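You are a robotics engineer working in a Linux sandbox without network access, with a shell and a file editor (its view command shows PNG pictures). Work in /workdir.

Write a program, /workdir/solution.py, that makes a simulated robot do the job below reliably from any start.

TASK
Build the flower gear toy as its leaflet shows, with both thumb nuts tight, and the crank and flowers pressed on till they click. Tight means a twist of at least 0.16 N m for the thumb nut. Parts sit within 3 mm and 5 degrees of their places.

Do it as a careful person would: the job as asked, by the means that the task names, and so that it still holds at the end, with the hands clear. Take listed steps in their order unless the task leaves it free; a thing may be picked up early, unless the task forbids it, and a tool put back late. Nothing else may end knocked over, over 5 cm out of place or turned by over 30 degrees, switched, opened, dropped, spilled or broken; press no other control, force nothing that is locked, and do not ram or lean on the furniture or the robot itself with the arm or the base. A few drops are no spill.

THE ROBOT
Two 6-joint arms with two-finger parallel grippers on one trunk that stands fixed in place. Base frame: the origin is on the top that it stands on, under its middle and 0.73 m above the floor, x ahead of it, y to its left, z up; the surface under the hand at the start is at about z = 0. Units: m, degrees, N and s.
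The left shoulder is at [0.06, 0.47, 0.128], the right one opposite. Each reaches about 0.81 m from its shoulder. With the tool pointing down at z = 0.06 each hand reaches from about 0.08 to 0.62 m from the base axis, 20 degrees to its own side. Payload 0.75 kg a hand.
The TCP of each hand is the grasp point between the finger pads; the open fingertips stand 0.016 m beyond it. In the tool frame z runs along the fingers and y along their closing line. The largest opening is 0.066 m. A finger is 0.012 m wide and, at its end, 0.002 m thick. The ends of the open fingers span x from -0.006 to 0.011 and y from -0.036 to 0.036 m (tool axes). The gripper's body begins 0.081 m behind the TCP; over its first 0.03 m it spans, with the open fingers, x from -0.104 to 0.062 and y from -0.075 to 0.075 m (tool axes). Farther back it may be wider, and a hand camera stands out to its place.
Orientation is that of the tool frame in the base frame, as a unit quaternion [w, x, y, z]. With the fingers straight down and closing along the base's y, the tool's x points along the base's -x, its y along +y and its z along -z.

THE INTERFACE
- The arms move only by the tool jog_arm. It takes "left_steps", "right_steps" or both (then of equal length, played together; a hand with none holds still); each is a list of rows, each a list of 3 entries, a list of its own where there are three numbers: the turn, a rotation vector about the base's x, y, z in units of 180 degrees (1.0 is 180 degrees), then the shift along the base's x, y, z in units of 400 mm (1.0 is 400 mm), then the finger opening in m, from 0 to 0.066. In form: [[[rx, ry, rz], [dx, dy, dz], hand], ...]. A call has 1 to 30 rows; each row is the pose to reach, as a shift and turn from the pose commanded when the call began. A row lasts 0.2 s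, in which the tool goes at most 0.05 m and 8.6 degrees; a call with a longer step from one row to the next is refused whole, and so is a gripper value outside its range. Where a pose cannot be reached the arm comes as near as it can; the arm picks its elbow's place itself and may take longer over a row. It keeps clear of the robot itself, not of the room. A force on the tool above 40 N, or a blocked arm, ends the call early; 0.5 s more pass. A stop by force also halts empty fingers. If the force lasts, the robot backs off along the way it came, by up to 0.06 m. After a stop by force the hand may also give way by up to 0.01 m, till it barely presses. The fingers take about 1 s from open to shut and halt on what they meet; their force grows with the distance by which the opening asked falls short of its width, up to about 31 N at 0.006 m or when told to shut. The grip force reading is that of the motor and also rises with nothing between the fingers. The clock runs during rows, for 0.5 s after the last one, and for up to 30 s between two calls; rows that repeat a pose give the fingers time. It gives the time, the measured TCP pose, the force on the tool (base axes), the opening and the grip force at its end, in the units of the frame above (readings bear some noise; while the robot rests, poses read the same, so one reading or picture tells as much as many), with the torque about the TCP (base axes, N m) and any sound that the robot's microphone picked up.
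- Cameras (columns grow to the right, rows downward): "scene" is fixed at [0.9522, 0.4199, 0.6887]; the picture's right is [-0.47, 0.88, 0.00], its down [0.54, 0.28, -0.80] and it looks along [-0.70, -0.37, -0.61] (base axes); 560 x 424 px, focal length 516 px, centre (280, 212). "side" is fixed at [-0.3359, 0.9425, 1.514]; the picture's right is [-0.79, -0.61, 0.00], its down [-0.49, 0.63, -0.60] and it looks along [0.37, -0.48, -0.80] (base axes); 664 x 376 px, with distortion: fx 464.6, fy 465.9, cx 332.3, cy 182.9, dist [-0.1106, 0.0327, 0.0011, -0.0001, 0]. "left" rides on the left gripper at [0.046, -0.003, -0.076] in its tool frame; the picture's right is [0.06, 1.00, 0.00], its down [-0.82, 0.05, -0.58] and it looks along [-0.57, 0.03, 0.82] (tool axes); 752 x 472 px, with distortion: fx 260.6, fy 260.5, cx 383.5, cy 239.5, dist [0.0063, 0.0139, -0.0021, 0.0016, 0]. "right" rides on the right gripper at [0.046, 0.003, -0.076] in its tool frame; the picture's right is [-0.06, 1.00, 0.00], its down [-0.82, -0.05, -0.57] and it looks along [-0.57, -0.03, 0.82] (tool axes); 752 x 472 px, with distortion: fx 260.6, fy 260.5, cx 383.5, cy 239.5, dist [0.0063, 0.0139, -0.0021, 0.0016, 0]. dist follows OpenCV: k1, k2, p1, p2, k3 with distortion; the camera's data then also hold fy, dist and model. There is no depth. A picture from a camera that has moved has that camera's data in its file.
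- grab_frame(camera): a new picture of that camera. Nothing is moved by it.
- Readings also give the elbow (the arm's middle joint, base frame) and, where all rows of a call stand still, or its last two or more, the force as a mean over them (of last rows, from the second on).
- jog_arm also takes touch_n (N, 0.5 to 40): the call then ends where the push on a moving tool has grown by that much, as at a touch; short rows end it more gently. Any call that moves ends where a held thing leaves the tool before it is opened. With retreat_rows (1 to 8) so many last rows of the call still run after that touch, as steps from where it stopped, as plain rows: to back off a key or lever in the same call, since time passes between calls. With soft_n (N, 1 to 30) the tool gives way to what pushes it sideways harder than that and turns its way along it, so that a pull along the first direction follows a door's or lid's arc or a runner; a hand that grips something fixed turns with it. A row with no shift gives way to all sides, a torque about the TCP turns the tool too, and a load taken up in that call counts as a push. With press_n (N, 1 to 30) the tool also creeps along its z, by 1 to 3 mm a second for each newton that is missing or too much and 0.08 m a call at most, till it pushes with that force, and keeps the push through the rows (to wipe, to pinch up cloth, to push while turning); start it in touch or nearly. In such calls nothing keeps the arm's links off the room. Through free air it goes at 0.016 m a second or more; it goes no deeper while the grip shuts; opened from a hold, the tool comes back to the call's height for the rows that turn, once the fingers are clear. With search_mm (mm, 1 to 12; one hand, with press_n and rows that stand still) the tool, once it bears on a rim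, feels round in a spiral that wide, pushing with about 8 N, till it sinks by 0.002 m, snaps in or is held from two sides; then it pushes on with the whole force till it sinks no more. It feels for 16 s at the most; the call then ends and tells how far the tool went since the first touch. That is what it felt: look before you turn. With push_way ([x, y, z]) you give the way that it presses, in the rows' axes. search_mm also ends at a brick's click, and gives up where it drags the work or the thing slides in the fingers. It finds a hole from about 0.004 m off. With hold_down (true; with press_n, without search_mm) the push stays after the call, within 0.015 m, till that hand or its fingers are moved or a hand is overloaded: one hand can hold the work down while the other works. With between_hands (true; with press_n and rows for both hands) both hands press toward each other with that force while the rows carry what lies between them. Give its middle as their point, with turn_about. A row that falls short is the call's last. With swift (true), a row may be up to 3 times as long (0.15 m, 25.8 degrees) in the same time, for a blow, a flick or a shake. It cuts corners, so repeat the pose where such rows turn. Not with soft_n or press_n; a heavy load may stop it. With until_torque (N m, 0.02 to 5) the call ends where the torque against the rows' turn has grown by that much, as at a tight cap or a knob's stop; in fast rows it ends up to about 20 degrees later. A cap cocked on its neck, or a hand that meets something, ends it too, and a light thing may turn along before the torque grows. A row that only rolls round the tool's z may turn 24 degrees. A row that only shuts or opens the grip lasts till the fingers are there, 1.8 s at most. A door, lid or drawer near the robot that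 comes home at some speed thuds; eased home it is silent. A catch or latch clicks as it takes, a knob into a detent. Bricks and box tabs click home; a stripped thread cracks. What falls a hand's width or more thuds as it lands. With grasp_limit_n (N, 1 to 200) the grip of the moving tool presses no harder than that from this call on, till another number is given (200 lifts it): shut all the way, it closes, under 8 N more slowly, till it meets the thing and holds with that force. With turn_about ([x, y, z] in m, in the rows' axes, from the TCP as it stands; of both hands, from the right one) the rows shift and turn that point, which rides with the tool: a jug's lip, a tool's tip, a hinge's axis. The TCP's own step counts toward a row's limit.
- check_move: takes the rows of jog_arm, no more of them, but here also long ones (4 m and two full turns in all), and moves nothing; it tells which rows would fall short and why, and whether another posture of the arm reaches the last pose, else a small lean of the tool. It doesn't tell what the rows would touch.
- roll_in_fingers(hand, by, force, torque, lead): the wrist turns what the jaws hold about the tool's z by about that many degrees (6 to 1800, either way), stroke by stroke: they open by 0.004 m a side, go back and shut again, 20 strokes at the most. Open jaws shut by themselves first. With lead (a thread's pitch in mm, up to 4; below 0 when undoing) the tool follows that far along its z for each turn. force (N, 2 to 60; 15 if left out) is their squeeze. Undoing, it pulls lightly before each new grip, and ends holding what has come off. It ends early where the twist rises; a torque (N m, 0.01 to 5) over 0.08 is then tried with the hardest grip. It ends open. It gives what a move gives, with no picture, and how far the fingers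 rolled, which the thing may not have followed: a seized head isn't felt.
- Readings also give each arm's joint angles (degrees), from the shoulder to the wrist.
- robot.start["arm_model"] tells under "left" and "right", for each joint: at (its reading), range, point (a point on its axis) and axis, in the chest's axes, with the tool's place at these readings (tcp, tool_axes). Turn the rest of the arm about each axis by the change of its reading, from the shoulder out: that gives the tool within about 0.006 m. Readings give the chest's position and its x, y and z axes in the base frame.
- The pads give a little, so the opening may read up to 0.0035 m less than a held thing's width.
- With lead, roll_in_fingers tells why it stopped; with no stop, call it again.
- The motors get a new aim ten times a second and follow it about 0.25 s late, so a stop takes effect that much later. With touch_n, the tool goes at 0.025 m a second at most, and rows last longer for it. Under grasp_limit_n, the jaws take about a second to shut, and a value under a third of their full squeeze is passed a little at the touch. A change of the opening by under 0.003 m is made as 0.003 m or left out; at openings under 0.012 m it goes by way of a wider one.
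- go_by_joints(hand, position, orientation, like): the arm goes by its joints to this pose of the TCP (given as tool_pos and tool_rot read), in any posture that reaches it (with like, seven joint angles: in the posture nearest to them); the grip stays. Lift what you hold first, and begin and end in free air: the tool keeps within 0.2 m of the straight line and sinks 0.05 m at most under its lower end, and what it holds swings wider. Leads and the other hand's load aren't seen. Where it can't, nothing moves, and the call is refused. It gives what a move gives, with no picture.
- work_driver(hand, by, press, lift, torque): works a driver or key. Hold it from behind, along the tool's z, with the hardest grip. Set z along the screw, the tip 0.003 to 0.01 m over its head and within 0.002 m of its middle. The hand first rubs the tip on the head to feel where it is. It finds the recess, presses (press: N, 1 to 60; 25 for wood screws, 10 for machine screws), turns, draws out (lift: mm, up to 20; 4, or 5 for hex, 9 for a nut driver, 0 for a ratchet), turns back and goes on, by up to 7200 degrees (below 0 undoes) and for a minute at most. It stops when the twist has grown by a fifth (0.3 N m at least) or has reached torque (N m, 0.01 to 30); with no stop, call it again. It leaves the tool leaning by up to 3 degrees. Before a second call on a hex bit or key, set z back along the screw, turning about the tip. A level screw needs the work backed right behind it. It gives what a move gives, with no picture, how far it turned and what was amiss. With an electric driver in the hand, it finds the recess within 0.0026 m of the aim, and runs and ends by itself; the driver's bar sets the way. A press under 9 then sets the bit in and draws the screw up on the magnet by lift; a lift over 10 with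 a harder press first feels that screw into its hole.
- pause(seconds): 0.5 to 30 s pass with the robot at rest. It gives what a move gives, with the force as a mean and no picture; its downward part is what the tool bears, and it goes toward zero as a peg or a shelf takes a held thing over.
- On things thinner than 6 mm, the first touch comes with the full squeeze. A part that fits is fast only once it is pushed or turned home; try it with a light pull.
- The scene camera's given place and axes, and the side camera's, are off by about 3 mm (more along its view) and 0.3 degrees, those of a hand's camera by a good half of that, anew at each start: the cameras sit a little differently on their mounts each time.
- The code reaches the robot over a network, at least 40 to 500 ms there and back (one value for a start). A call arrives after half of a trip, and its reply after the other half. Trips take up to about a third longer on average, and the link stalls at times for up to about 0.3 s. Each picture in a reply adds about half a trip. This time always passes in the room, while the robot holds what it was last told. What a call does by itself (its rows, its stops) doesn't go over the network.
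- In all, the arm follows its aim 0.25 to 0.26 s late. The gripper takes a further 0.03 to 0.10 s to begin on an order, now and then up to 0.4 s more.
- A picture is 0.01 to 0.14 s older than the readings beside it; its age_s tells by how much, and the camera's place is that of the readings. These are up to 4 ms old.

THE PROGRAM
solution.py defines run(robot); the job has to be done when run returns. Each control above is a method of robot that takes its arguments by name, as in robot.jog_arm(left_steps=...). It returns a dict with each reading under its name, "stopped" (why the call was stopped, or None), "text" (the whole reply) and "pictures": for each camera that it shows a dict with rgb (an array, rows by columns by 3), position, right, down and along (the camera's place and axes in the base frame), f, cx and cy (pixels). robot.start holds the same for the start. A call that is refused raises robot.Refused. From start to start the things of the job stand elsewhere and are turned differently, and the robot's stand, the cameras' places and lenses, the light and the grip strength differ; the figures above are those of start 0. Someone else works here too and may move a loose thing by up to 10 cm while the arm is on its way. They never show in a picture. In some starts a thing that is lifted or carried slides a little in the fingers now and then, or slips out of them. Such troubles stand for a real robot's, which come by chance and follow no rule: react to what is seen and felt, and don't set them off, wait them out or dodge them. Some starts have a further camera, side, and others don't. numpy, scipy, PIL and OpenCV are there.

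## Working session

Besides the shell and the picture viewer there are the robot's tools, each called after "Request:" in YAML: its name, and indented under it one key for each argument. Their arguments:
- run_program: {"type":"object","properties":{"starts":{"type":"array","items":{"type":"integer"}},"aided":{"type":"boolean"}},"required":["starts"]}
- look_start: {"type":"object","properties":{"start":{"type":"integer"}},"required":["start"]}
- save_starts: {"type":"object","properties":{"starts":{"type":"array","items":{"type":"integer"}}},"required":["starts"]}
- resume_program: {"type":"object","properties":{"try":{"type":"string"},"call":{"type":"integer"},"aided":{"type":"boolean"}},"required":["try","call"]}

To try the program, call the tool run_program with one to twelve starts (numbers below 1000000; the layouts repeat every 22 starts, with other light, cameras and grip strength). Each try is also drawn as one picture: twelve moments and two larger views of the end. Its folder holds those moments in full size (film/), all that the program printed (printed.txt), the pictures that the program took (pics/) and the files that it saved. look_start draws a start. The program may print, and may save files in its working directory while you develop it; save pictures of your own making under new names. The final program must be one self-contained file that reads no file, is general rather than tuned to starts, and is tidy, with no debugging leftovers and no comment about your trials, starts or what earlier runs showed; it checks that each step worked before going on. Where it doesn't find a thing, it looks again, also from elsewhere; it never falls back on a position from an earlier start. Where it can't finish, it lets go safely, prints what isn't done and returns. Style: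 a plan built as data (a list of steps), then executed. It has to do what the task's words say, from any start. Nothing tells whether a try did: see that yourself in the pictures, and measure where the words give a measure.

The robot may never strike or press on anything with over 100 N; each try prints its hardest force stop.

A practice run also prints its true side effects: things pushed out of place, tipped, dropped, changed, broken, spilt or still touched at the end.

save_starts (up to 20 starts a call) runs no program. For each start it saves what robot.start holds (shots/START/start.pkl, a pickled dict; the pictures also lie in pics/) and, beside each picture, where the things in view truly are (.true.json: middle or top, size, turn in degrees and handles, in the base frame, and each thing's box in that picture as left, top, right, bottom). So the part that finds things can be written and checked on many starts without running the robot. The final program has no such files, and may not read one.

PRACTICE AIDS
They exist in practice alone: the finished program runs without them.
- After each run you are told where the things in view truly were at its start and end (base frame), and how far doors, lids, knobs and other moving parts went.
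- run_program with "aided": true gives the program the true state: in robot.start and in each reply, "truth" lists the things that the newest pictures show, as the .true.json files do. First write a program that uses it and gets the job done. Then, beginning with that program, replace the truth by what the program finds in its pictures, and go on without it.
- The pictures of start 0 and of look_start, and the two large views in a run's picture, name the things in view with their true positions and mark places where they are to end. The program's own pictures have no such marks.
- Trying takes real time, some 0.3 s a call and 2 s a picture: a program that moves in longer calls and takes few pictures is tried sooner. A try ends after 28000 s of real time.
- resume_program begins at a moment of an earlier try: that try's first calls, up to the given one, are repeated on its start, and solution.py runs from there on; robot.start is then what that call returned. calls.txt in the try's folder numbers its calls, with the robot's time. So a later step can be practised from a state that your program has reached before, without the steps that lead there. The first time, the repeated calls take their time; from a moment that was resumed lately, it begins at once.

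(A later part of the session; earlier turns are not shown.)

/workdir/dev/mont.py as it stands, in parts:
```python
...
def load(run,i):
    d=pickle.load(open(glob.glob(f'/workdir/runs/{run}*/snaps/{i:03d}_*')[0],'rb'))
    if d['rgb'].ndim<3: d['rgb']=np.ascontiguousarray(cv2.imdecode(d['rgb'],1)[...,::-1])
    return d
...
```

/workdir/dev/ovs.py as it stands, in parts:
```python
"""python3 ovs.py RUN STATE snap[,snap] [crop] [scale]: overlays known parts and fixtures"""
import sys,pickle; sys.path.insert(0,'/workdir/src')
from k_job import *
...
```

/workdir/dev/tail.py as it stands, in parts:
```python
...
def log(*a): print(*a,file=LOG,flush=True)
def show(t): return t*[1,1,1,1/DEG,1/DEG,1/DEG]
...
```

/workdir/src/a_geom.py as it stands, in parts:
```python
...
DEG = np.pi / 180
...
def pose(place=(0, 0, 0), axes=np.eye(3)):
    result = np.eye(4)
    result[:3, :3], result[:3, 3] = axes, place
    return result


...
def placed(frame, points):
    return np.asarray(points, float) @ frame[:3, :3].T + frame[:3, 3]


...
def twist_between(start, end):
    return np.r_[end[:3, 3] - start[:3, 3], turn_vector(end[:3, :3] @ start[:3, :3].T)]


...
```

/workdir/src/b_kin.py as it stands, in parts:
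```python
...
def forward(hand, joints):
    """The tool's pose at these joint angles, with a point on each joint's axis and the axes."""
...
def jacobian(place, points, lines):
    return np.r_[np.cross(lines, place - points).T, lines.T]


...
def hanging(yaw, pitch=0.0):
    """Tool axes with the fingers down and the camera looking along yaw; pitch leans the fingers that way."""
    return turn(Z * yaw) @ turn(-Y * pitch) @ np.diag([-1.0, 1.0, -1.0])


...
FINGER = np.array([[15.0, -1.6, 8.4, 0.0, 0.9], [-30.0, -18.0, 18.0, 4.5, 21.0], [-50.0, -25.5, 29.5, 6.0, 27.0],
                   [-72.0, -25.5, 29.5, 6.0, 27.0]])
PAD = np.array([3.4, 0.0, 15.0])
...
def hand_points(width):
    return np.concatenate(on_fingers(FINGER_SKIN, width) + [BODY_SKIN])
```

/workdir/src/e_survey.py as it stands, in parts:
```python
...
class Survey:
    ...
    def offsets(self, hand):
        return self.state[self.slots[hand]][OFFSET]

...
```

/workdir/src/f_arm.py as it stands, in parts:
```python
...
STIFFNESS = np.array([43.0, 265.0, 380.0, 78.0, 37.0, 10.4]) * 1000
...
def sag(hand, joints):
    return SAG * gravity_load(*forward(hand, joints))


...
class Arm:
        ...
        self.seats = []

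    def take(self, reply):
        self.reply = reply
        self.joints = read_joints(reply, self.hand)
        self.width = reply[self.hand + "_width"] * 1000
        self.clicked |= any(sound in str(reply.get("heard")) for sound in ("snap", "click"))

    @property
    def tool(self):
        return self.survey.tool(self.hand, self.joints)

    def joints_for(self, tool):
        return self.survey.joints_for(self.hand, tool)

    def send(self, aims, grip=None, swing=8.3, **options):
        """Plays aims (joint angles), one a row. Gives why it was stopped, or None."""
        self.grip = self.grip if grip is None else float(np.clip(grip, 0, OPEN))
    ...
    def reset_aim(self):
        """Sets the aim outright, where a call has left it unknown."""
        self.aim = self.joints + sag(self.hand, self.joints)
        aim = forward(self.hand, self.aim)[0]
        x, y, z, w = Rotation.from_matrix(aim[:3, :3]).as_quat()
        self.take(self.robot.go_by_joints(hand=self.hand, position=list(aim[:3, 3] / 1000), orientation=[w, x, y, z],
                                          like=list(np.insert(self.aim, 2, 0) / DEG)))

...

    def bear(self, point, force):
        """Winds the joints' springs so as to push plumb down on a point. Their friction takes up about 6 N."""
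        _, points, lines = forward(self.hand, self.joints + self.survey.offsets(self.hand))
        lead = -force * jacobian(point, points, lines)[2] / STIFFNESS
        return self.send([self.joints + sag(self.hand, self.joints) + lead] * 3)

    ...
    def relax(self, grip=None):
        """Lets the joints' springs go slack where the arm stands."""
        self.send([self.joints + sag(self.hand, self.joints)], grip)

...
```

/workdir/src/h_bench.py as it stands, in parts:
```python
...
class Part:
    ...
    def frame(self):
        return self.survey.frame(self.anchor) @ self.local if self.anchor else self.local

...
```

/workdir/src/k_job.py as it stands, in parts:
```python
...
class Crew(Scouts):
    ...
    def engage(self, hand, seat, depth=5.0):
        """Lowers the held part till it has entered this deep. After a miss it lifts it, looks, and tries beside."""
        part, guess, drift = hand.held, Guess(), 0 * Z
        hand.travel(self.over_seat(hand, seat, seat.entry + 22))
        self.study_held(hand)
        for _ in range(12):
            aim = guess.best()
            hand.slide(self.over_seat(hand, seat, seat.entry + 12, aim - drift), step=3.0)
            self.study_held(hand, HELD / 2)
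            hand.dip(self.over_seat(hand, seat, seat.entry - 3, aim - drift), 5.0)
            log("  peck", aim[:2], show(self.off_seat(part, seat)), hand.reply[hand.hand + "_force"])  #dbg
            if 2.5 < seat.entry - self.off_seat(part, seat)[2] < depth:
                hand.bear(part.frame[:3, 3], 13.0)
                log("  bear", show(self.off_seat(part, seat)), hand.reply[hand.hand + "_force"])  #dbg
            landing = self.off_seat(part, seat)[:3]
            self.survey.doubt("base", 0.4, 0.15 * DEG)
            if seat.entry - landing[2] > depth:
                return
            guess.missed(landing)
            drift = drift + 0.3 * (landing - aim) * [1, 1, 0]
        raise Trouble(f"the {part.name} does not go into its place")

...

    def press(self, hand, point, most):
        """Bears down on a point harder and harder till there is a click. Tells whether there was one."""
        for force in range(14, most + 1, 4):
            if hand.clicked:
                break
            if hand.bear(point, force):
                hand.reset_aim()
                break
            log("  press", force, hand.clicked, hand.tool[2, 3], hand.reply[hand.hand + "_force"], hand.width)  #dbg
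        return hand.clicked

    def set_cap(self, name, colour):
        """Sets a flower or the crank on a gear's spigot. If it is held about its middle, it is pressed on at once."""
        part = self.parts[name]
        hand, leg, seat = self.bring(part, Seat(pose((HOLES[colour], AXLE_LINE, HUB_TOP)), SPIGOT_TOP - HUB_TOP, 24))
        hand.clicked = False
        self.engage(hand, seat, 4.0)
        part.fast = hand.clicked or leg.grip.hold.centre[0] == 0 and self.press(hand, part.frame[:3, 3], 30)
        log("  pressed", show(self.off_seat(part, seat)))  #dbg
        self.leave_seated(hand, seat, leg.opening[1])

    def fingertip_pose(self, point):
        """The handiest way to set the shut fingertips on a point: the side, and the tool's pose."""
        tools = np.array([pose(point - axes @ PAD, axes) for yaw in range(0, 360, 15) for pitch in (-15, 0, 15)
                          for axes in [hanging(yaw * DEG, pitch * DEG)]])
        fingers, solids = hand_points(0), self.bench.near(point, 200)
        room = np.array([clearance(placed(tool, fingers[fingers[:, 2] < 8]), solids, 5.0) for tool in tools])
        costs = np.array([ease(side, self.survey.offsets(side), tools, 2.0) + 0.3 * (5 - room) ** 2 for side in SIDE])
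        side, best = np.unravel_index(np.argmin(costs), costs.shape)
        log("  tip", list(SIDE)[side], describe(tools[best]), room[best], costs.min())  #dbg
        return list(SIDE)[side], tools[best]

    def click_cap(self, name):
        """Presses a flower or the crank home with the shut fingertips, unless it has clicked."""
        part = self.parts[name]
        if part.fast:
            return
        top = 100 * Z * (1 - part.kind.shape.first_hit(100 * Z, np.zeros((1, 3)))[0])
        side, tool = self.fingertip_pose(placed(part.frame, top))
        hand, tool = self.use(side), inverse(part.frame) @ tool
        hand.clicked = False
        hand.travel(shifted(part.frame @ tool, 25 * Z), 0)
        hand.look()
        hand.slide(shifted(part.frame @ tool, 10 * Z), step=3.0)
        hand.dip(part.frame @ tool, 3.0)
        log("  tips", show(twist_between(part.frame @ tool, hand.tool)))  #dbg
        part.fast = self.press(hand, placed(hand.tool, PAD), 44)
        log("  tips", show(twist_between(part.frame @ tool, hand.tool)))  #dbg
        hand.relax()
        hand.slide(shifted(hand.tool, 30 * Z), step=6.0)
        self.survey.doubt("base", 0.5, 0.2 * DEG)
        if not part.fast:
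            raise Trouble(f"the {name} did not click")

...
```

View /workdir/tmp/a.png

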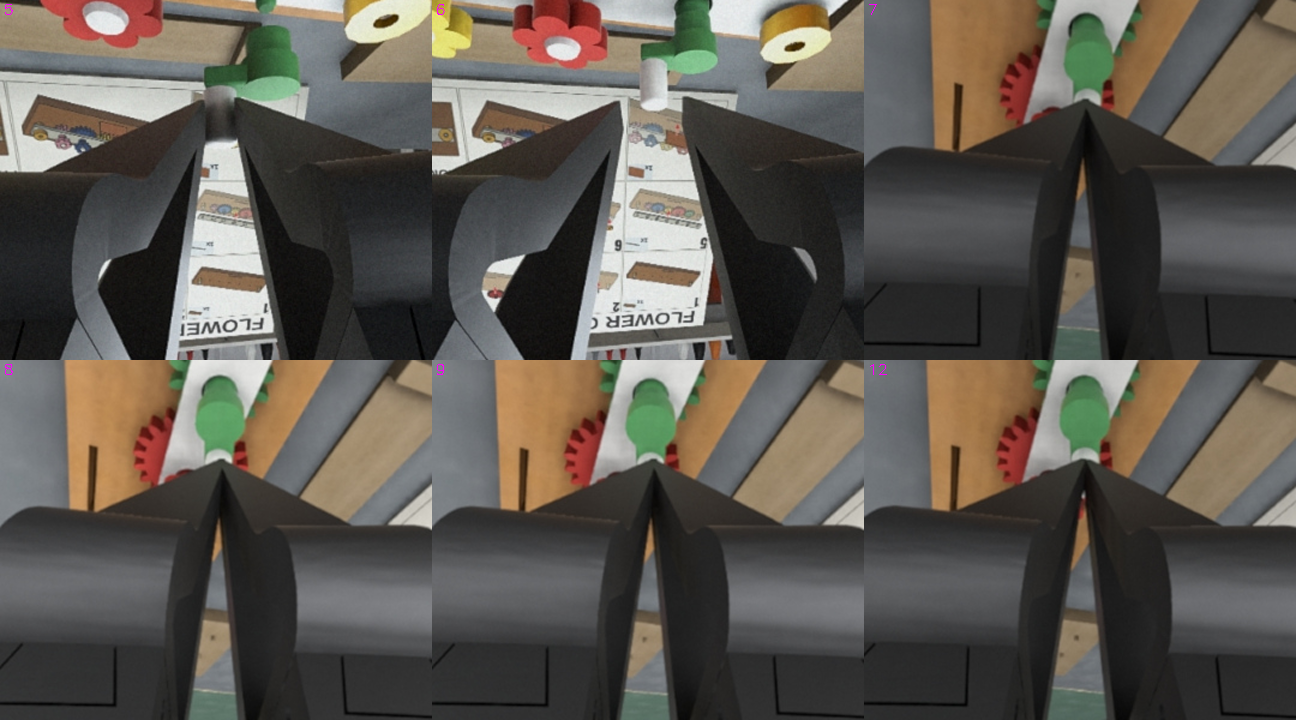

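```bash
cd /workdir; grep -v 'look ' runs/029_start2/log.txt | grep -v 'stops so far: 1, the hardest at 40 N$' | cut -c1-170 | sed -n '56,100p'; python3 - <<'E'
import pickle,numpy as np
np.set_printoptions(precision=2,suppress=True,linewidth=200)
L=pickle.load(open('/workdir/runs/029_start2/log.pkl','rb'))
for c,n,kw,r in L:
    if 548<=c<=560 or 620<=c<=626: print(c,n,np.delete(r['left_joint angles'],2),np.array(r['left_tool_pos'])*1000,r['left_force'],r['left_moment'],r.get('heard'))
E
```

```text
  press 14 False 85.74316571603637 [0.3, 0.5, 8.5] 0.0
  press 18 False 85.48745297962573 [1.5, -2.4, 11.6] 0.0
  press 22 False 85.40780232908575 [0.7, -2.8, 13.7] 0.0
  press 26 False 85.22119912000336 [2.7, -4.7, 16.7] 0.3
  press 30 False 84.96254290408186 [2.9, -4.3, 20.4] 0.3
  press 34 False 84.68840539174657 [1.8, -2.3, 22.9] 0.3
  press 38 False 84.22602359790952 [3.2, -3.1, 26.4] 0.7
  press 42 False 84.22340964279036 [3.6, -6.4, 29.2] 0.7
  tips [-5.86  9.55 -0.18  3.79  2.32 -0.33]
TROUBLE fit_cap ('crank', 'green') call 608 the crank did not click
  tip left tilt14 yaw-75 4.563482870184733 0.5732073870873331
  tips [ 0.49 -0.31  1.14 -0.27 -0.32 -0.23]
  press 14 False 85.41538274277318 [1.3, -3.2, 10.2] 0.0
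  press 18 False 85.03577614541908 [1.0, -0.8, 13.3] 0.0
  press 22 False 84.95379157206668 [1.9, -3.4, 14.9] 0.0
  press 26 False 84.84672475624893 [2.0, -3.2, 18.2] 0.3
  press 30 False 84.5427788603355 [0.5, -0.9, 20.3] 0.3
  press 34 False 84.19348533668975 [1.2, -1.2, 22.1] 0.3
  press 38 False 84.26137740297135 [1.9, -2.8, 25.4] 0.7
  press 42 False 84.08779651610857 [2.9, -4.4, 29.8] 0.7
  tips [-6.11  9.79 -0.32  3.65  1.86 -1.11]
TROUBLE fit_cap ('crank', 'green') call 624 the crank did not click
  tip left tilt14 yaw-75 4.563320025951498 0.573234819722686
  tips [-0.17 -0.69  0.35 -0.34 -0.06 -0.3 ]
  press 14 False 84.69718207210688 [1.4, -2.7, 10.1] 0.0
  press 18 False 84.67046781001797 [1.4, -3.7, 12.3] 0.0
  press 22 False 84.67783068978434 [0.9, -5.3, 13.6] 0.0
  press 26 False 84.76756098211376 [4.5, -5.9, 16.6] 0.0
  press 30 False 84.76432744169304 [2.3, -6.2, 19.4] 0.0
  press 34 False 84.97485284615989 [4.1, -5.8, 22.7] 0.3
  press 38 False 84.99875186357102 [2.7, -4.1, 23.7] 0.3
  press 42 False 85.01380116772681 [4.3, -5.4, 25.9] 0.3
  tips [-1.79  0.87  0.61  1.74  0.98 -0.68]
TROUBLE fit_cap ('crank', 'green') call 640 the crank did not click
call 640
Traceback (most recent call last):
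  File "solution.py", line 1975, in run
    (crew.do if hasattr(crew,'do') else lambda n,*a:getattr(crew,n)(*a))(name,*args)
    ~~~~~~~~~~~~~~~~~~~~~~~~~~~~~~~~~~~~~~~~~~~~~~~~~~~~~~~~~~~~~~~~~~~~^^^^^^^^^^^^
  File "solution.py", line 1922, in do
    raise Trouble("it was tried six times")
<run_path>.Trouble: it was tried six times

548 jog_arm [ 59.6  15.1  97.1   2.7  53.2 -18.5] [288.2  66.4  95.5] [0.7, -2.6, 4.2] [0.23, 0.03, -0.05] None
549 jog_arm [ 59.5  15.8  98.1   2.8  51.4 -18.7] [288.7  66.3  85.8] [-1.4, 2.6, 9.0] [0.19, 0.11, 0.0] None
550 jog_arm [ 59.5  15.8  98.1   2.7  52.1 -18.6] [287.8  68.5  85.2] [-1.1, 1.5, 9.3] [-0.28, -0.01, 0.04] None
551 jog_arm [ 59.5  15.8  98.1   2.7  52.6 -18.5] [286.9  69.7  84.9] [1.0, -2.5, 12.5] [-0.27, -0.09, 0.04] None
552 jog_arm [ 59.6  15.8  98.    2.7  52.8 -18.5] [286.4  70.1  85. ] [2.5, -4.4, 15.9] [-0.23, -0.09, -0.01] None
553 jog_arm [ 59.6  15.8  98.    2.5  53.3 -18.4] [285.7  70.9  85. ] [1.6, -3.2, 18.1] [-0.33, -0.02, 0.05] None
554 jog_arm [ 59.6  15.8  97.9   2.5  54.1 -18.4] [284.6  73.1  84.5] [0.3, -0.9, 19.9] [-0.28, -0.18, -0.01] None
555 jog_arm [ 59.6  15.9  97.8   2.5  55.  -18.5] [283.7  75.3  84.2] [2.6, -4.0, 23.5] [-0.36, -0.04, 0.03] None
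556 jog_arm [ 59.5  16.1  97.5   2.4  56.3 -18.5] [282.4  78.1  83.6] [3.6, -5.5, 29.9] [-0.35, -0.12, 0.01] None
557 jog_arm [ 59.5  16.2  97.3   2.5  57.5 -18.5] [280.4  81.1  82.8] [2.1, -4.7, 29.9] [-0.51, -0.17, -0.02] None
558 jog_arm [ 59.6  16.   97.3   2.4  57.4 -18.4] [280.5  80.3  84. ] [1.5, -2.4, 1.1] [0.05, 0.09, 0.02] None
559 jog_arm [ 59.6  13.8  94.5   2.1  62.4 -17.8] [280.6  81.5 114.4] [0.1, 0.4, -5.5] [-0.22, -0.09, 0.04] None
560 jog_arm [ 59.6  13.8  94.4   2.1  62.5 -17.8] [280.6  81.5 114.8] [0.9, -1.8, -1.3] [-0.07, 0.02, 0.01] None
620 jog_arm [ 59.6  15.9  97.7   2.4  54.6 -19. ] [284.4  73.8  84.3] [1.2, -1.2, 22.1] [-0.37, -0.07, 0.01] None
621 jog_arm [ 59.6  16.1  97.4   2.5  55.6 -19.2] [283.6  75.5  84.4] [1.9, -2.8, 25.4] [-0.42, -0.1, 0.0] None
622 jog_arm [ 59.6  16.2  97.1   2.5  56.4 -19.2] [283.   76.8  84.2] [2.9, -4.4, 29.8] [-0.41, -0.17, 0.03] None
623 jog_arm [ 59.5  16.4  97.1   2.6  56.5 -19.4] [283.   76.9  83.2] [0.5, -1.6, -0.2] [0.22, 0.06, -0.04] snap
624 jog_arm [ 59.5  14.3  94.1   2.2  61.6 -19.1] [283.1  77.4 113.4] [1.4, 0.4, -6.5] [-0.22, -0.05, 0.05] None
625 jog_arm [ 59.5  14.2  94.1   2.2  61.6 -19.1] [283.2  77.4 113.7] [2.3, -3.3, -0.5] [-0.03, 0.07, 0.0] None
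626 jog_arm [ 59.5  14.2  94.1   2.2  61.6 -19.1] [283.1  77.4 113.7] [2.5, -3.6, -1.4] [-0.01, 0.07, -0.01] None
```

```bash
cd /workdir; python3 - <<'E'
p='src/f_arm.py'; s=open(p).read()
old=s[s.index("    def bear(self"):s.index("    @property\n    def rolled")]
new='''    def bearing(self, point, force):
        """The aim that winds the joints' springs so as to push plumb down on a point. Their friction takes up about 6 N."""
        _, points, lines = forward(self.hand, self.joints + self.survey.offsets(self.hand))
        return self.joints + sag(self.hand, self.joints) - force * jacobian(point, points, lines)[2] / STIFFNESS

'''
s=s.replace(old,new); open(p,'w').write(s)
p='src/k_job.py'; s=open(p).read()
s=s.replace("hand.bear(part.frame[:3, 3], 13.0)","hand.send([hand.bearing(part.frame[:3, 3], 13.0)] * 3)")
old=s[s.index("    def press(self"):s.index("    def set_cap(self")]
new='''    def press(self, hand, point, most):
        """Bears down on a point harder and harder till there is a click, and eases off. Tells whether there was one."""
        for aim in [hand.bearing(point, force) for force in range(14, most + 1, 4)]:
            if hand.clicked:
                break
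            if hand.send([aim] * 4):
                hand.reset_aim()
                break
            log("  press", hand.clicked, hand.tool[:3, 3], hand.reply[hand.hand + "_force"], hand.width)  #dbg
        hand.relax()
        return hand.clicked

'''
s=s.replace(old,new)
s=s.replace("for pitch in (-15, 0, 15)","for pitch in (-7, 0, 7)")
s=s.replace('''        log("  tips", show(twist_between(part.frame @ tool, hand.tool)))  #dbg
        hand.relax()
''','''        log("  tips", show(twist_between(part.frame @ tool, hand.tool)))  #dbg
''')
s=s.replace("placed(hand.tool, PAD), 44)","placed(hand.tool, PAD), 46)")
open(p,'w').write(s)
E
python3 dev/build.py resume=027_start2:20 stop=21
```

```text
1981 lines
```

Request:
resume_program:
  try: "027_start2"
  call: 519

```text
start 2: the program ran to its end; ended at 982 s after 52 calls; force stops 0; side effects: none; picture: runs/030_start2/film.png
truly, at the start (base frame, m): gear toy base middle [0.28, -0.025, 0.027], turned -90.0 degrees; green hub gear middle [0.287, 0.243, 0.034], turned -85.0 degrees; red hub gear middle [0.39, 0.393, 0.034], turned 67.0 degrees; yellow hub gear middle [0.28, 0.356, 0.034], turned -51.0 degrees; blue hub gear middle [0.371, 0.193, 0.034], turned 33.0 degrees; pink hub gear middle [0.373, 0.295, 0.034], turned -17.0 degrees; bridge strip middle [0.4, -0.025, 0.018], turned -90.0 degrees; gift sign middle [0.235, -0.4, 0.026], turned -90.0 degrees; green crank middle [0.38, -0.179, 0.008], turned -98.0 degrees; red flower middle [0.391, -0.356, 0.028], turned -135.0 degrees; yellow flower middle [0.303, -0.438, 0.028], turned -135.0 degrees; blue flower middle [0.33, -0.375, 0.028], turned 41.0 degrees; pink flower middle [0.276, -0.298, 0.028], turned -90.0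 degrees; thumb nut middle [0.185, -0.221, 0.007], turned -46.0 degrees; thumb nut middle [0.204, -0.329, 0.024], turned -15.0 degrees; bridge rest middle [0.4, -0.025, 0.007], turned -90.0 degrees
truly, at the end (base frame, m): gear toy base middle [0.274, -0.024, 0.027], turned -92.0 degrees; green hub gear middle [0.288, 0.07, 0.041], turned -108.0 degrees; red hub gear middle [0.287, 0.018, 0.041], turned 17.0 degrees; yellow hub gear middle [0.286, -0.031, 0.041], turned -75.0 degrees; blue hub gear middle [0.285, -0.077, 0.041], turned 8.0 degrees; pink hub gear middle [0.283, -0.119, 0.041], turned -72.0 degrees; bridge strip middle [0.285, -0.025, 0.041], turned -92.0 degrees; gift sign middle [0.235, -0.4, 0.026], turned -90.0 degrees; green crank middle [0.29, 0.064, 0.068], turned -73.0 degrees; red flower middle [0.287, 0.018, 0.06], turned -106.0 degrees; yellow flower middle [0.286, -0.031, 0.06], turned -106.0 degrees; blue flower middle [0.285, -0.077, 0.06], turned 14.0 degrees; pink flower middle [0.283, -0.119, 0.06], turned -64.0 degrees; thumb nut middle [0.29, 0.115, 0.051], turned 177.0 degrees; thumb nut middle [0.283, -0.165, 0.051], turned 115.0 degrees; bridge rest middle [0.4, -0.025, 0.007], turned -90.0 degrees
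fit_cap ('crank', 'green'): the crank did not click
```

```bash
cd /workdir; grep -v 'look ' runs/030_start2/log.txt | cut -c1-170 | tail -n +9 | head -50
```

```text
  plan 20.3 1 legs, checks 20
 leg right hold 11.0 from [ 277.19 -301.46   25.25] tilt46 yaw0 to [290.9   69.62  49.6 ] tilt45 yaw14 (24.0, 19.0)
  before 0.72 [-0.94  0.1   0.49  2.49 -0.95  0.22]
  grasp [ 1.5   0.01 -1.74  0.4   0.33 -0.27] width 9.5 11.0
  held 0.68 [-0.62  0.54 -1.38 -1.34 -0.03 -0.33]
  held 0.67 [-0.   -0.07  0.02 -0.04 -0.16 -0.29]
  peck [-0. -0.] [-0.03 -0.24  1.44 -0.26 -0.01 -0.05] [0.6, 0.9, 3.8]
  pressed [-0.03 -0.24  1.44 -0.26 -0.01 -0.05]
  seated 0.65 [ 0.83 -0.61  1.61  0.06 -0.42 -3.58]
  tip left tilt6 yaw90 3.822864155214705 1.5167660376884986
  tips [ 0.45  0.17  0.23 -0.11 -0.17 -0.02]
  press False [292.8   75.15  83.98] [-0.6, 1.0, 9.6] 0.0
  press False [292.58  75.37  83.79] [1.2, -2.4, 13.5] 0.0
  press False [292.66  76.46  82.58] [0.4, 2.3, 13.8] 0.0
  press False [292.62  76.48  82.55] [0.8, -0.8, 20.6] 0.0
  press False [292.62  76.48  82.55] [2.4, -3.4, 24.5] 0.0
  press False [292.53  76.48  82.55] [1.6, -2.8, 28.1] 0.0
  press False [292.53  76.48  82.46] [2.5, -4.9, 32.3] 0.0
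  press False [292.54  76.6   82.49] [0.4, 0.5, 30.9] 0.0
  press False [292.42  76.76  82.48] [-0.5, 0.4, 34.1] 0.0
  tips [-0.81  1.61  0.43  0.4   0.04 -0.13]
TROUBLE fit_cap ('crank', 'green') call 560 the crank did not click
  tip left tilt6 yaw90 3.827107810588654 1.5128590722605137
  tips [-0.13 -0.92  0.24 -0.24 -0.16 -0.03]
  press False [292.16  74.19  83.71] [-1.2, 1.9, 11.1] 0.0
  press False [292.2   74.42  83.62] [1.7, -2.5, 14.6] 0.0
   >> 569 jog_arm heard: snap
  press True [292.41  74.74  82.46] [1.1, -3.0, 15.4] 0.0
  tips [-0.29 -0.14 -0.77  0.24 -0.03  0.  ]
END call 571 real 131 cpu 5 MB 139
```

```bash
cd /workdir; python3 - <<'E'
p='src/k_job.py'; s=open(p).read()
old=s[s.index("    def fingertip_pose(self"):s.index("        fingers, solids = hand_points(0)")]
new='''    def fingertip_pose(self, point):
        """The handiest way to set one corner of the shut fingertips on a point: the side, and the tool's pose."""
        tools = np.array([pose(point - axes @ (corner, 0, PAD[2]), axes) for yaw in range(0, 360, 15)
                          for pitch, corner in ((-6, FINGER[0, 1]), (6, FINGER[0, 2])) for axes in [hanging(yaw * DEG, pitch * DEG)]])
'''
s=s.replace(old,new)
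s=s.replace("self.press(hand, placed(hand.tool, PAD), 46)","self.press(hand, placed(part.frame, top), 42)")
open(p,'w').write(s)
import sys; sys.path.insert(0,'/workdir/src')
from b_kin import *
for pitch in (-6,6):
    a=hanging(0,pitch*DEG); print(pitch,[(c,(a@(c,0,15))[2]) for c in FINGER[0,1:3]])
E
```

```text
-6 [(np.float64(-1.6), np.float64(-15.085073971752346)), (np.float64(8.4), np.float64(-14.03978933907581))]
6 [(np.float64(-1.6), np.float64(-14.750582889295854)), (np.float64(8.4), np.float64(-15.795867521972388))]
```

```bash
cd /workdir; python3 dev/build.py; df -h /workdir | tail -1; du -sh runs
```

```text
1981 lines
/dev/vda        252G  2.9G   79G   4% /
913M	runs
```

Request:
run_program:
  starts: [44,45,47,48,49,50]
  aided: true

```text
start 44: the program ran to its end; ended at 747 s after 460 calls; force stops 0; side effects: none; picture: runs/031_start44/film.png
truly, at the start (base frame, m): gear toy base middle [0.283, -0.021, 0.027], turned -92.0 degrees; steel axle middle [0.225, 0.37, 0.022], turned -90.0 degrees; green hub gear middle [0.282, 0.22, 0.034], turned 115.0 degrees; steel axle middle [0.225, 0.33, 0.022], turned -90.0 degrees; red hub gear middle [0.41, 0.42, 0.031], turned -84.0 degrees; steel axle middle [0.225, 0.29, 0.022], turned -90.0 degrees; yellow hub gear middle [0.32, 0.391, 0.034], turned -133.0 degrees; steel axle middle [0.225, 0.25, 0.022], turned -90.0 degrees; blue hub gear middle [0.38, 0.215, 0.034], turned -39.0 degrees; steel axle middle [0.225, 0.21, 0.022], turned -90.0 degrees; pink hub gear middle [0.376, 0.305, 0.034], turned -134.0 degrees; bridge strip middle [0.403, -0.043, 0.018], turned -89.0 degrees; gift sign middle [0.235, -0.4, 0.026], turned -90.0 degrees; green crank middle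 [0.282, -0.345, 0.025], turned -24.0 degrees; red flower middle [0.328, -0.25, 0.028], turned -172.0 degrees; yellow flower middle [0.412, -0.294, 0.028], turned -161.0 degrees
truly, at the end (base frame, m): gear toy base middle [0.283, -0.021, 0.027], turned -92.0 degrees; steel axle middle [0.299, 0.072, 0.027], turned -80.0 degrees; green hub gear middle [0.299, 0.072, 0.041], turned 152.0 degrees; steel axle middle [0.297, 0.021, 0.027], turned -103.0 degrees; red hub gear middle [0.297, 0.021, 0.041], turned 177.0 degrees; steel axle middle [0.295, -0.028, 0.027], turned -58.0 degrees; yellow hub gear middle [0.295, -0.028, 0.041], turned -136.0 degrees; steel axle middle [0.293, -0.073, 0.027], turned -63.0 degrees; blue hub gear middle [0.294, -0.074, 0.041], turned -32.0 degrees; pink hub gear middle [0.292, -0.116, 0.041], turned -145.0 degrees; bridge strip middle [0.295, -0.022, 0.041], turned -92.0 degrees; gift sign middle [0.235, -0.4, 0.026], turned -90.0 degrees; green crank middle [0.282, -0.345, 0.025], turned -24.0 degrees; red flower middle [0.328, -0.25, 0.028], turned -172.0 degrees; yellow flower middle [0.412, -0.294, 0.028], turned -161.0 degrees; blue flower middle [0.391, -0.36, 0.028], turned 25.0 degrees
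start_nut ('right',): the right nut did not stay on its stud
start_nut ('right',): the right nut was not found
start_nut ('right',): the right nut was not found
start_nut ('right',): the right nut was not found
start_nut ('right',): the right nut was not found
start_nut ('right',): the right nut was not found
FAILED at step 12 start_nut ['right'] Trouble('it was tried six times')

start 45: the program ran to its end; ended at 1276 s after 612 calls; force stops 0; side effects: none; picture: runs/031_start45/film.png
truly, at the start (base frame, m): gear toy base middle [0.284, -0.035, 0.027], turned -93.0 degrees; steel axle middle [0.225, 0.37, 0.022], turned -90.0 degrees; green hub gear middle [0.289, 0.174, 0.034], turned 175.0 degrees; red hub gear middle [0.409, 0.373, 0.034], turned 107.0 degrees; yellow hub gear middle [0.279, 0.329, 0.034], turned 117.0 degrees; blue hub gear middle [0.388, 0.266, 0.034], turned 168.0 degrees; pink hub gear middle [0.309, 0.46, 0.011], turned 160.0 degrees; bridge strip middle [0.394, -0.011, 0.018], turned -91.0 degrees; gift sign middle [0.242, -0.427, 0.026], turned -89.0 degrees; green crank middle [0.375, -0.47, 0.025], turned -70.0 degrees; red flower middle [0.284, -0.436, 0.028], turned -64.0 degrees; yellow flower middle [0.418, -0.366, 0.028], turned 12.0 degrees; blue flower middle [0.349, -0.408, 0.028], turned -1.0 degrees; pink flower middle [0.342, -0.315, 0.028], turned 170.0 degrees; thumb nut middle [0.179, -0.023, 0.007], turned -97.0 degrees; thumb nut middle [0.288, -0.266, 0.024], turned -12.0 degrees
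truly, at the end (base frame, m): gear toy base middle [0.286, -0.045, 0.027], turned -99.0 degrees; steel axle middle [0.313, 0.046, 0.027], turned -88.0 degrees; green hub gear middle [0.313, 0.047, 0.041], turned -165.0 degrees; red hub gear middle [0.305, -0.005, 0.041], turned 99.0 degrees; yellow hub gear middle [0.297, -0.052, 0.041], turned 128.0 degrees; blue hub gear middle [0.29, -0.098, 0.041], turned 161.0 degrees; pink hub gear middle [0.284, -0.14, 0.041], turned -44.0 degrees; bridge strip middle [0.299, -0.046, 0.041], turned -99.0 degrees; gift sign middle [0.243, -0.038, 0.031], turned -99.0 degrees; green crank middle [0.313, 0.053, 0.068], turned 94.0 degrees; red flower middle [0.305, -0.005, 0.06], turned -54.0 degrees; yellow flower middle [0.297, -0.052, 0.06], turned 6.0 degrees; blue flower middle [0.29, -0.098, 0.06], turned 6.0 degrees; pink flower middle [0.284, -0.14, 0.06], turned 173.0 degrees; thumb nut middle [0.32, 0.091, 0.051], turned 24.0 degrees; thumb nut middle [0.276, -0.185, 0.051], turned 104.0 degrees
fit_gear ('yellow',): the yellow gear is not where it was
fit_cap ('crank', 'green'): the crank does not go into its place

start 47: the program ran to its end; ended at 1197 s after 701 calls; force stops 0; side effects: none; picture: runs/031_start47/film.png
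truly, at the start (base frame, m): gear toy base middle [0.293, 0.041, 0.027], turned -89.0 degrees; green hub gear middle [0.295, 0.295, 0.034], turned -90.0 degrees; red hub gear middle [0.43, 0.411, 0.031], turned 95.0 degrees; yellow hub gear middle [0.295, 0.385, 0.034], turned -56.0 degrees; blue hub gear middle [0.38, 0.265, 0.034], turned -39.0 degrees; pink hub gear middle [0.272, 0.456, 0.034], turned 37.0 degrees; bridge strip middle [0.399, 0.029, 0.018], turned -90.0 degrees; gift sign middle [0.235, -0.35, 0.026], turned -90.0 degrees; green crank middle [0.315, -0.197, 0.025], turned -4.0 degrees; red flower middle [0.486, -0.421, 0.011], turned -74.0 degrees; yellow flower middle [0.309, -0.355, 0.028], turned 102.0 degrees; blue flower middle [0.218, -0.427, 0.011], turned 73.0 degrees; pink flower middle [0.434, -0.145, 0.017], turned 172.0 degrees; thumb nut middle [0.176, -0.147, 0.007], turned 13.0 degrees; thumb nut middle [0.319, -0.246, 0.024], turned 166.0 degrees; bridge rest middle [0.399, 0.029, 0.007], turned -90.0 degrees
truly, at the end (base frame, m): gear toy base middle [0.287, 0.032, 0.027], turned -91.0 degrees; green hub gear middle [0.3, 0.126, 0.041], turned -76.0 degrees; red hub gear middle [0.3, 0.075, 0.041], turned 71.0 degrees; yellow hub gear middle [0.299, 0.026, 0.041], turned -47.0 degrees; blue hub gear middle [0.298, -0.02, 0.041], turned -28.0 degrees; pink hub gear middle [0.297, -0.063, 0.041], turned 67.0 degrees; bridge strip middle [0.299, 0.032, 0.041], turned -91.0 degrees; gift sign middle [0.243, 0.032, 0.031], turned -91.0 degrees; green crank middle [0.298, 0.132, 0.068], turned 116.0 degrees; red flower middle [0.3, 0.075, 0.06], turned 44.0 degrees; yellow flower middle [0.299, 0.026, 0.06], turned 100.0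 degrees; blue flower middle [0.298, -0.02, 0.06], turned -152.0 degrees; pink flower middle [0.297, -0.063, 0.06], turned -121.0 degrees; thumb nut middle [0.302, 0.172, 0.051], turned 65.0 degrees; thumb nut middle [0.296, -0.109, 0.051], turned -79.0 degrees; bridge rest middle [0.399, 0.029, 0.007], turned -90.0 degrees
fit_gear ('red',): the left arm was stopped: stopped in row 6 (left hand): the held thing left the tool; the commanded pose is now the measured one
fit_gear ('pink',): there is no free way to a place
start_nut ('left',): the left nut did not stay on its stud
fit_sign (): the sign does not go into its place

start 48: the program ran to its end; ended at 1108 s after 580 calls; force stops 0; side effects: none; picture: runs/031_start48/film.png
truly, at the start (base frame, m): gear toy base middle [0.28, -0.025, 0.027], turned -90.0 degrees; green hub gear middle [0.284, 0.193, 0.034], turned -45.0 degrees; red hub gear middle [0.379, 0.354, 0.034], turned -70.0 degrees; yellow hub gear middle [0.277, 0.353, 0.034], turned -143.0 degrees; blue hub gear middle [0.403, 0.179, 0.034], turned 98.0 degrees; pink hub gear middle [0.387, 0.279, 0.034], turned -19.0 degrees; bridge strip middle [0.403, -0.043, 0.018], turned -90.0 degrees; gift sign middle [0.235, -0.4, 0.026], turned -90.0 degrees; green crank middle [0.289, -0.449, 0.025], turned -10.0 degrees; red flower middle [0.368, -0.238, 0.028], turned 2.0 degrees; yellow flower middle [0.373, -0.515, 0.011], turned -119.0 degrees; blue flower middle [0.187, -0.42, 0.015], turned -67.0 degrees; pink flower middle [0.433, -0.292, 0.015], turned 21.0 degrees; thumb nut middle [0.247, -0.199, 0.014], turned -163.0 degrees; thumb nut middle [0.274, -0.326, 0.024], turned -65.0 degrees; bridge rest middle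 [0.403, -0.043, 0.007], turned -90.0 degrees
truly, at the end (base frame, m): gear toy base middle [0.28, -0.025, 0.027], turned -90.0 degrees; green hub gear middle [0.292, 0.069, 0.041], turned -25.0 degrees; red hub gear middle [0.291, 0.018, 0.041], turned -72.0 degrees; yellow hub gear middle [0.292, -0.031, 0.041], turned -134.0 degrees; blue hub gear middle [0.292, -0.077, 0.041], turned 130.0 degrees; pink hub gear middle [0.292, -0.12, 0.041], turned -36.0 degrees; bridge strip middle [0.291, -0.026, 0.041], turned -90.0 degrees; gift sign middle [0.235, -0.4, 0.026], turned -90.0 degrees; green crank middle [0.289, -0.449, 0.025], turned -10.0 degrees; red flower middle [0.368, -0.238, 0.028], turned 2.0 degrees; yellow flower middle [0.373, -0.515, 0.011], turned -119.0 degrees; blue flower middle [0.187, -0.42, 0.015], turned -67.0 degrees; pink flower middle [0.433, -0.292, 0.015], turned 21.0 degrees; thumb nut middle [0.247, -0.199, 0.013], turned -162.0 degrees; thumb nut middle [0.274, -0.326, 0.024], turned -65.0 degrees; flower board middle [0.31, -0.34, 0.012], turned -90.0 degrees
fit_gear ('green',): the green gear is not where it was
start_nut ('right',): the right nut was not found
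start_nut ('right',): the right nut was not found
start_nut ('right',): the right nut was not found
start_nut ('right',): the right nut was not found
start_nut ('right',): the right nut was not found
start_nut ('right',): the right nut was not found
FAILED at step 12 start_nut ['right'] Trouble('it was tried six times')

start 49: the program ran to its end; ended at 1110 s after 542 calls; force stops 0; side effects: none; picture: runs/031_start49/film.png
truly, at the start (base frame, m): gear toy base middle [0.286, -0.02, 0.027], turned -94.0 degrees; green hub gear middle [0.282, 0.238, 0.034], turned -88.0 degrees; red hub gear middle [0.37, 0.415, 0.032], turned 84.0 degrees; yellow hub gear middle [0.281, 0.397, 0.034], turned 110.0 degrees; blue hub gear middle [0.368, 0.211, 0.034], turned -37.0 degrees; pink hub gear middle [0.37, 0.286, 0.034], turned -20.0 degrees; bridge strip middle [0.4, -0.025, 0.018], turned -90.0 degrees; gift sign middle [0.235, -0.4, 0.026], turned -90.0 degrees; green crank middle [0.429, -0.212, 0.008], turned -77.0 degrees; red flower middle [0.392, -0.296, 0.028], turned -66.0 degrees; yellow flower middle [0.337, -0.391, 0.028], turned 115.0 degrees; blue flower middle [0.413, -0.428, 0.028], turned 27.0 degrees; pink flower middle [0.311, -0.222, 0.028], turned -126.0 degrees; thumb nut middle [0.18, -0.248, 0.007], turned 56.0 degrees; thumb nut middle [0.221, -0.337, 0.024], turned 12.0 degrees; gear toy leaflet middle [0.542, 0.057, 0.133], turned -91.0 degrees
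truly, at the end (base frame, m): gear toy base middle [0.265, -0.014, 0.027], turned -91.0 degrees; green hub gear middle [0.278, 0.079, 0.041], turned -53.0 degrees; red hub gear middle [0.277, 0.027, 0.041], turned -19.0 degrees; yellow hub gear middle [0.277, -0.021, 0.041], turned 104.0 degrees; blue hub gear middle [0.276, -0.067, 0.041], turned -31.0 degrees; pink hub gear middle [0.275, -0.109, 0.041], turned -35.0 degrees; bridge strip middle [0.276, -0.015, 0.041], turned -91.0 degrees; gift sign middle [0.221, -0.014, 0.031], turned -91.0 degrees; green crank middle [0.28, 0.073, 0.068], turned -75.0 degrees; red flower middle [0.277, 0.027, 0.06], turned -105.0 degrees; yellow flower middle [0.277, -0.021, 0.06], turned 134.0 degrees; blue flower middle [0.276, -0.067, 0.06], turned 14.0 degrees; pink flower middle [0.275, -0.109, 0.06], turned -136.0 degrees; thumb nut middle [0.28, 0.125, 0.051], turned -118.0 degrees; thumb nut middle [0.274, -0.155, 0.051], turned 107.0 degrees; bridge rest middle [0.4, -0.025, 0.007], turned -90.0 degrees
fit_gear ('blue',): the blue gear is not where it was

start 50: the program ran to its end; ended at 1481 s after 773 calls; force stops 0; side effects: none; picture: runs/031_start50/film.png
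truly, at the start (base frame, m): gear toy base middle [0.279, -0.013, 0.027], turned -88.0 degrees; green hub gear middle [0.287, 0.248, 0.034], turned -87.0 degrees; red hub gear middle [0.418, 0.403, 0.029], turned -100.0 degrees; steel axle middle [0.215, 0.289, 0.022], turned -87.0 degrees; yellow hub gear middle [0.224, 0.408, 0.034], turned 98.0 degrees; blue hub gear middle [0.373, 0.222, 0.034], turned -36.0 degrees; pink hub gear middle [0.374, 0.297, 0.034], turned -19.0 degrees; bridge strip middle [0.394, -0.013, 0.018], turned -95.0 degrees; gift sign middle [0.233, -0.397, 0.026], turned -92.0 degrees; green crank middle [0.328, -0.505, 0.008], turned 177.0 degrees; red flower middle [0.335, -0.371, 0.028], turned 179.0 degrees; yellow flower middle [0.333, -0.297, 0.028], turned -116.0 degrees; blue flower middle [0.273, -0.341, 0.028], turned -29.0 degrees; pink flower middle [0.314, -0.22, 0.028], turned -7.0 degrees; thumb nut middle [0.185, -0.117, 0.007], turned -167.0 degrees; thumb nut middle [0.361, -0.471, 0.012], turned 58.0 degrees
truly, at the end (base frame, m): gear toy base middle [0.272, -0.004, 0.027], turned -86.0 degrees; green hub gear middle [0.278, 0.09, 0.041], turned -51.0 degrees; red hub gear middle [0.281, 0.039, 0.041], turned -120.0 degrees; steel axle middle [0.285, -0.009, 0.027], turned -39.0 degrees; yellow hub gear middle [0.285, -0.01, 0.041], turned 108.0 degrees; blue hub gear middle [0.287, -0.055, 0.041], turned 15.0 degrees; pink hub gear middle [0.29, -0.098, 0.041], turned -33.0 degrees; bridge strip middle [0.284, -0.003, 0.041], turned -86.0 degrees; gift sign middle [0.228, -0.01, 0.038], turned -86.0 degrees; green crank middle [0.28, 0.084, 0.068], turned -68.0 degrees; red flower middle [0.281, 0.039, 0.06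], turned -159.0 degrees; yellow flower middle [0.285, -0.01, 0.06], turned -101.0 degrees; blue flower middle [0.287, -0.055, 0.06], turned -40.0 degrees; pink flower middle [0.29, -0.098, 0.06], turned -10.0 degrees; thumb nut middle [0.275, 0.137, 0.051], turned -61.0 degrees; thumb nut middle [0.294, -0.143, 0.051], turned 168.0 degrees
fit_sign (): the sign does not go into its place
fit_sign (): the sign does not go into its place
fit_sign (): the sign does not go into its place
```

```bash
cd /workdir; for s in 44 45 47 48 49 50; do echo == $s; grep -E 'END|TROUBLE' runs/031_start$s/log.txt | cut -c1-150 | head -8; done; echo; awk '/STEP 12/,0' runs/031_start44/log.txt | cut -c1-170 | head -50
```

```text
== 44
TROUBLE start_nut ('right',) call 271 the right nut did not stay on its stud
TROUBLE start_nut ('right',) call 308 the right nut was not found
TROUBLE start_nut ('right',) call 349 the right nut was not found
TROUBLE start_nut ('right',) call 384 the right nut was not found
TROUBLE start_nut ('right',) call 425 the right nut was not found
TROUBLE start_nut ('right',) call 460 the right nut was not found
== 45
TROUBLE fit_gear ('yellow',) call 182 the yellow gear is not where it was
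TROUBLE fit_cap ('crank', 'green') call 534 the crank does not go into its place
END call 612 real 1611 cpu 49 MB 201
== 47
TROUBLE fit_gear ('red',) call 147 the left arm was stopped: stopped in row 6 (left hand): the held thing left the tool; the commanded pose is now the
TROUBLE fit_gear ('pink',) call 230 there is no free way to a place
TROUBLE start_nut ('left',) call 387 the left nut did not stay on its stud
TROUBLE fit_sign () call 682 the sign does not go into its place
END call 701 real 1527 cpu 61 MB 209
== 48
TROUBLE fit_gear ('green',) call 178 the green gear is not where it was
TROUBLE start_nut ('right',) call 320 the right nut was not found
TROUBLE start_nut ('right',) call 372 the right nut was not found
TROUBLE start_nut ('right',) call 424 the right nut was not found
TROUBLE start_nut ('right',) call 476 the right nut was not found
TROUBLE start_nut ('right',) call 528 the right nut was not found
TROUBLE start_nut ('right',) call 580 the right nut was not found
== 49
TROUBLE fit_gear ('blue',) call 158 the blue gear is not where it was
END call 542 real 1339 cpu 47 MB 199
== 50
TROUBLE fit_sign () call 646 the sign does not go into its place
TROUBLE fit_sign () call 687 the sign does not go into its place
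TROUBLE fit_sign () call 728 the sign does not go into its place
END call 773 real 2024 cpu 57 MB 201

STEP 12 start_nut ['right'] call 233 t 410.1 real 486 cpu 29
  plan 17.4 3 legs, checks 99
 leg right hold 27.0 from [ 198.52 -323.32   12.46] tilt0 yaw9 to [131.75  20.63  13.52] tilt0 yaw120 (40.0, 35.0)
  look 72 {'flower': True} 2.7
  before 0.73 [ 0.12 -0.79  0.19 -1.77 -0.15 -0.65]
  grasp [ 0.11 -0.6   0.22  0.22  0.19 -0.06] width 24.8 27.0
  look 73 {'base': True} 2.4
  held 0.74 [-0.26 -0.   -0.54  0.41  0.05 -0.16]
  laid at -1.117490357629519 [0.3, 1.2, 7.4]
  look 74 {'base': True} 5.1
  lies 0.81 [ 0.46  1.06  0.56  0.85 -2.31 -0.08]
  plan 19.5 2 legs, checks 54
 leg right hold 27.0 from [131.09  20.93  11.41] tilt39 yaw120 to [ 355. -320.   17.] tilt50 yaw-30 (40.0, 35.0)
  look 75 {'gear b': False, 'base': True} 4.0
  before 0.76 [ 0.03  0.42  1.05  2.31 -2.66 -0.34]
  grasp [ 0.13 -0.35 -0.13 -0.06  0.14 -0.38] width 25.2 27.0
  look 76 {'base': True, 'flower': True} 10.7
  held 0.59 [ 1.59  0.41 -0.74  0.45  1.61 -3.39]
  laid at -0.037777491726014745 [2.5, -0.3, 6.7]
  base again {'base': True, 'flower board': True}
  look 77 {'base': True, 'flower': True} 1.2
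  lies 0.75 [-0.38  0.02  0.84  0.5  -0.22  4.5 ]
  plan 10.1 1 legs, checks 2
 leg right hold 27.0 from [ 351.91 -321.06   17.49] tilt0 yaw34 to [ 297.11 -154.65   44.4 ] tilt0 yaw28 (40.0, 35.0)
  look 78 {'flower': True} 2.1
  before 0.70 [-0.02  0.55 -0.04  0.57 -0.74  2.77]
  grasp [ 1.36 -0.18  1.14 -0.06  0.22  0.03] width 26.9 27.0
  look 79 {'base': True, 'flower': True} 13.5
  held 0.77 [-0.13 -0.12  0.02  0.62  0.17  0.11]
  look 80 {'base': True, 'flower': True} 1.7
  held 0.79 [-0.01 -0.03  0.01  0.13 -0.01  0.11]
  peck [-0. -0.] [ 0.64 -1.38  8.26 -0.04 -0.11  0.02] [-2.3, -2.3, 15.5]
  first turn 8.261245849981528 2.932822928041695 157.48571776204616
  look 81 {'base': True, 'flower': True} 1.3
  nut 0.12 6.662500000000001 6.483736952019399
TROUBLE start_nut ('right',) call 271 the right nut did not stay on its stud
  look 82 {'base': True, 'flower': True, 'gear b': True} 6.1
found strip False [466.99  55.28  -1.43]
  look 83 {'base': True, 'flower': True} 2.1
found strip False [466.68  53.68  -1.78]
  look 84 {'base': True, 'flower': True} 0.8
  look 85 {'base': True, 'flower': True, 'gear b': True} 2.8
found strip False [327.65   0.25  -1.68]
  look 86 {'base': True, 'flower': True} 0.5
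  look 87 {'base': True, 'flower': True} 3.4
  look 88 {'base': True, 'flower': True} 3.7
  look 89 {'base': True, 'flower': True} 1.9
  look 90 {'base': True, 'flower': True, 'gear b': True} 1.7
found strip False [329.1   69.85  -1.75]
  look 91 {'base': True, 'gear b': True} 2.1
```

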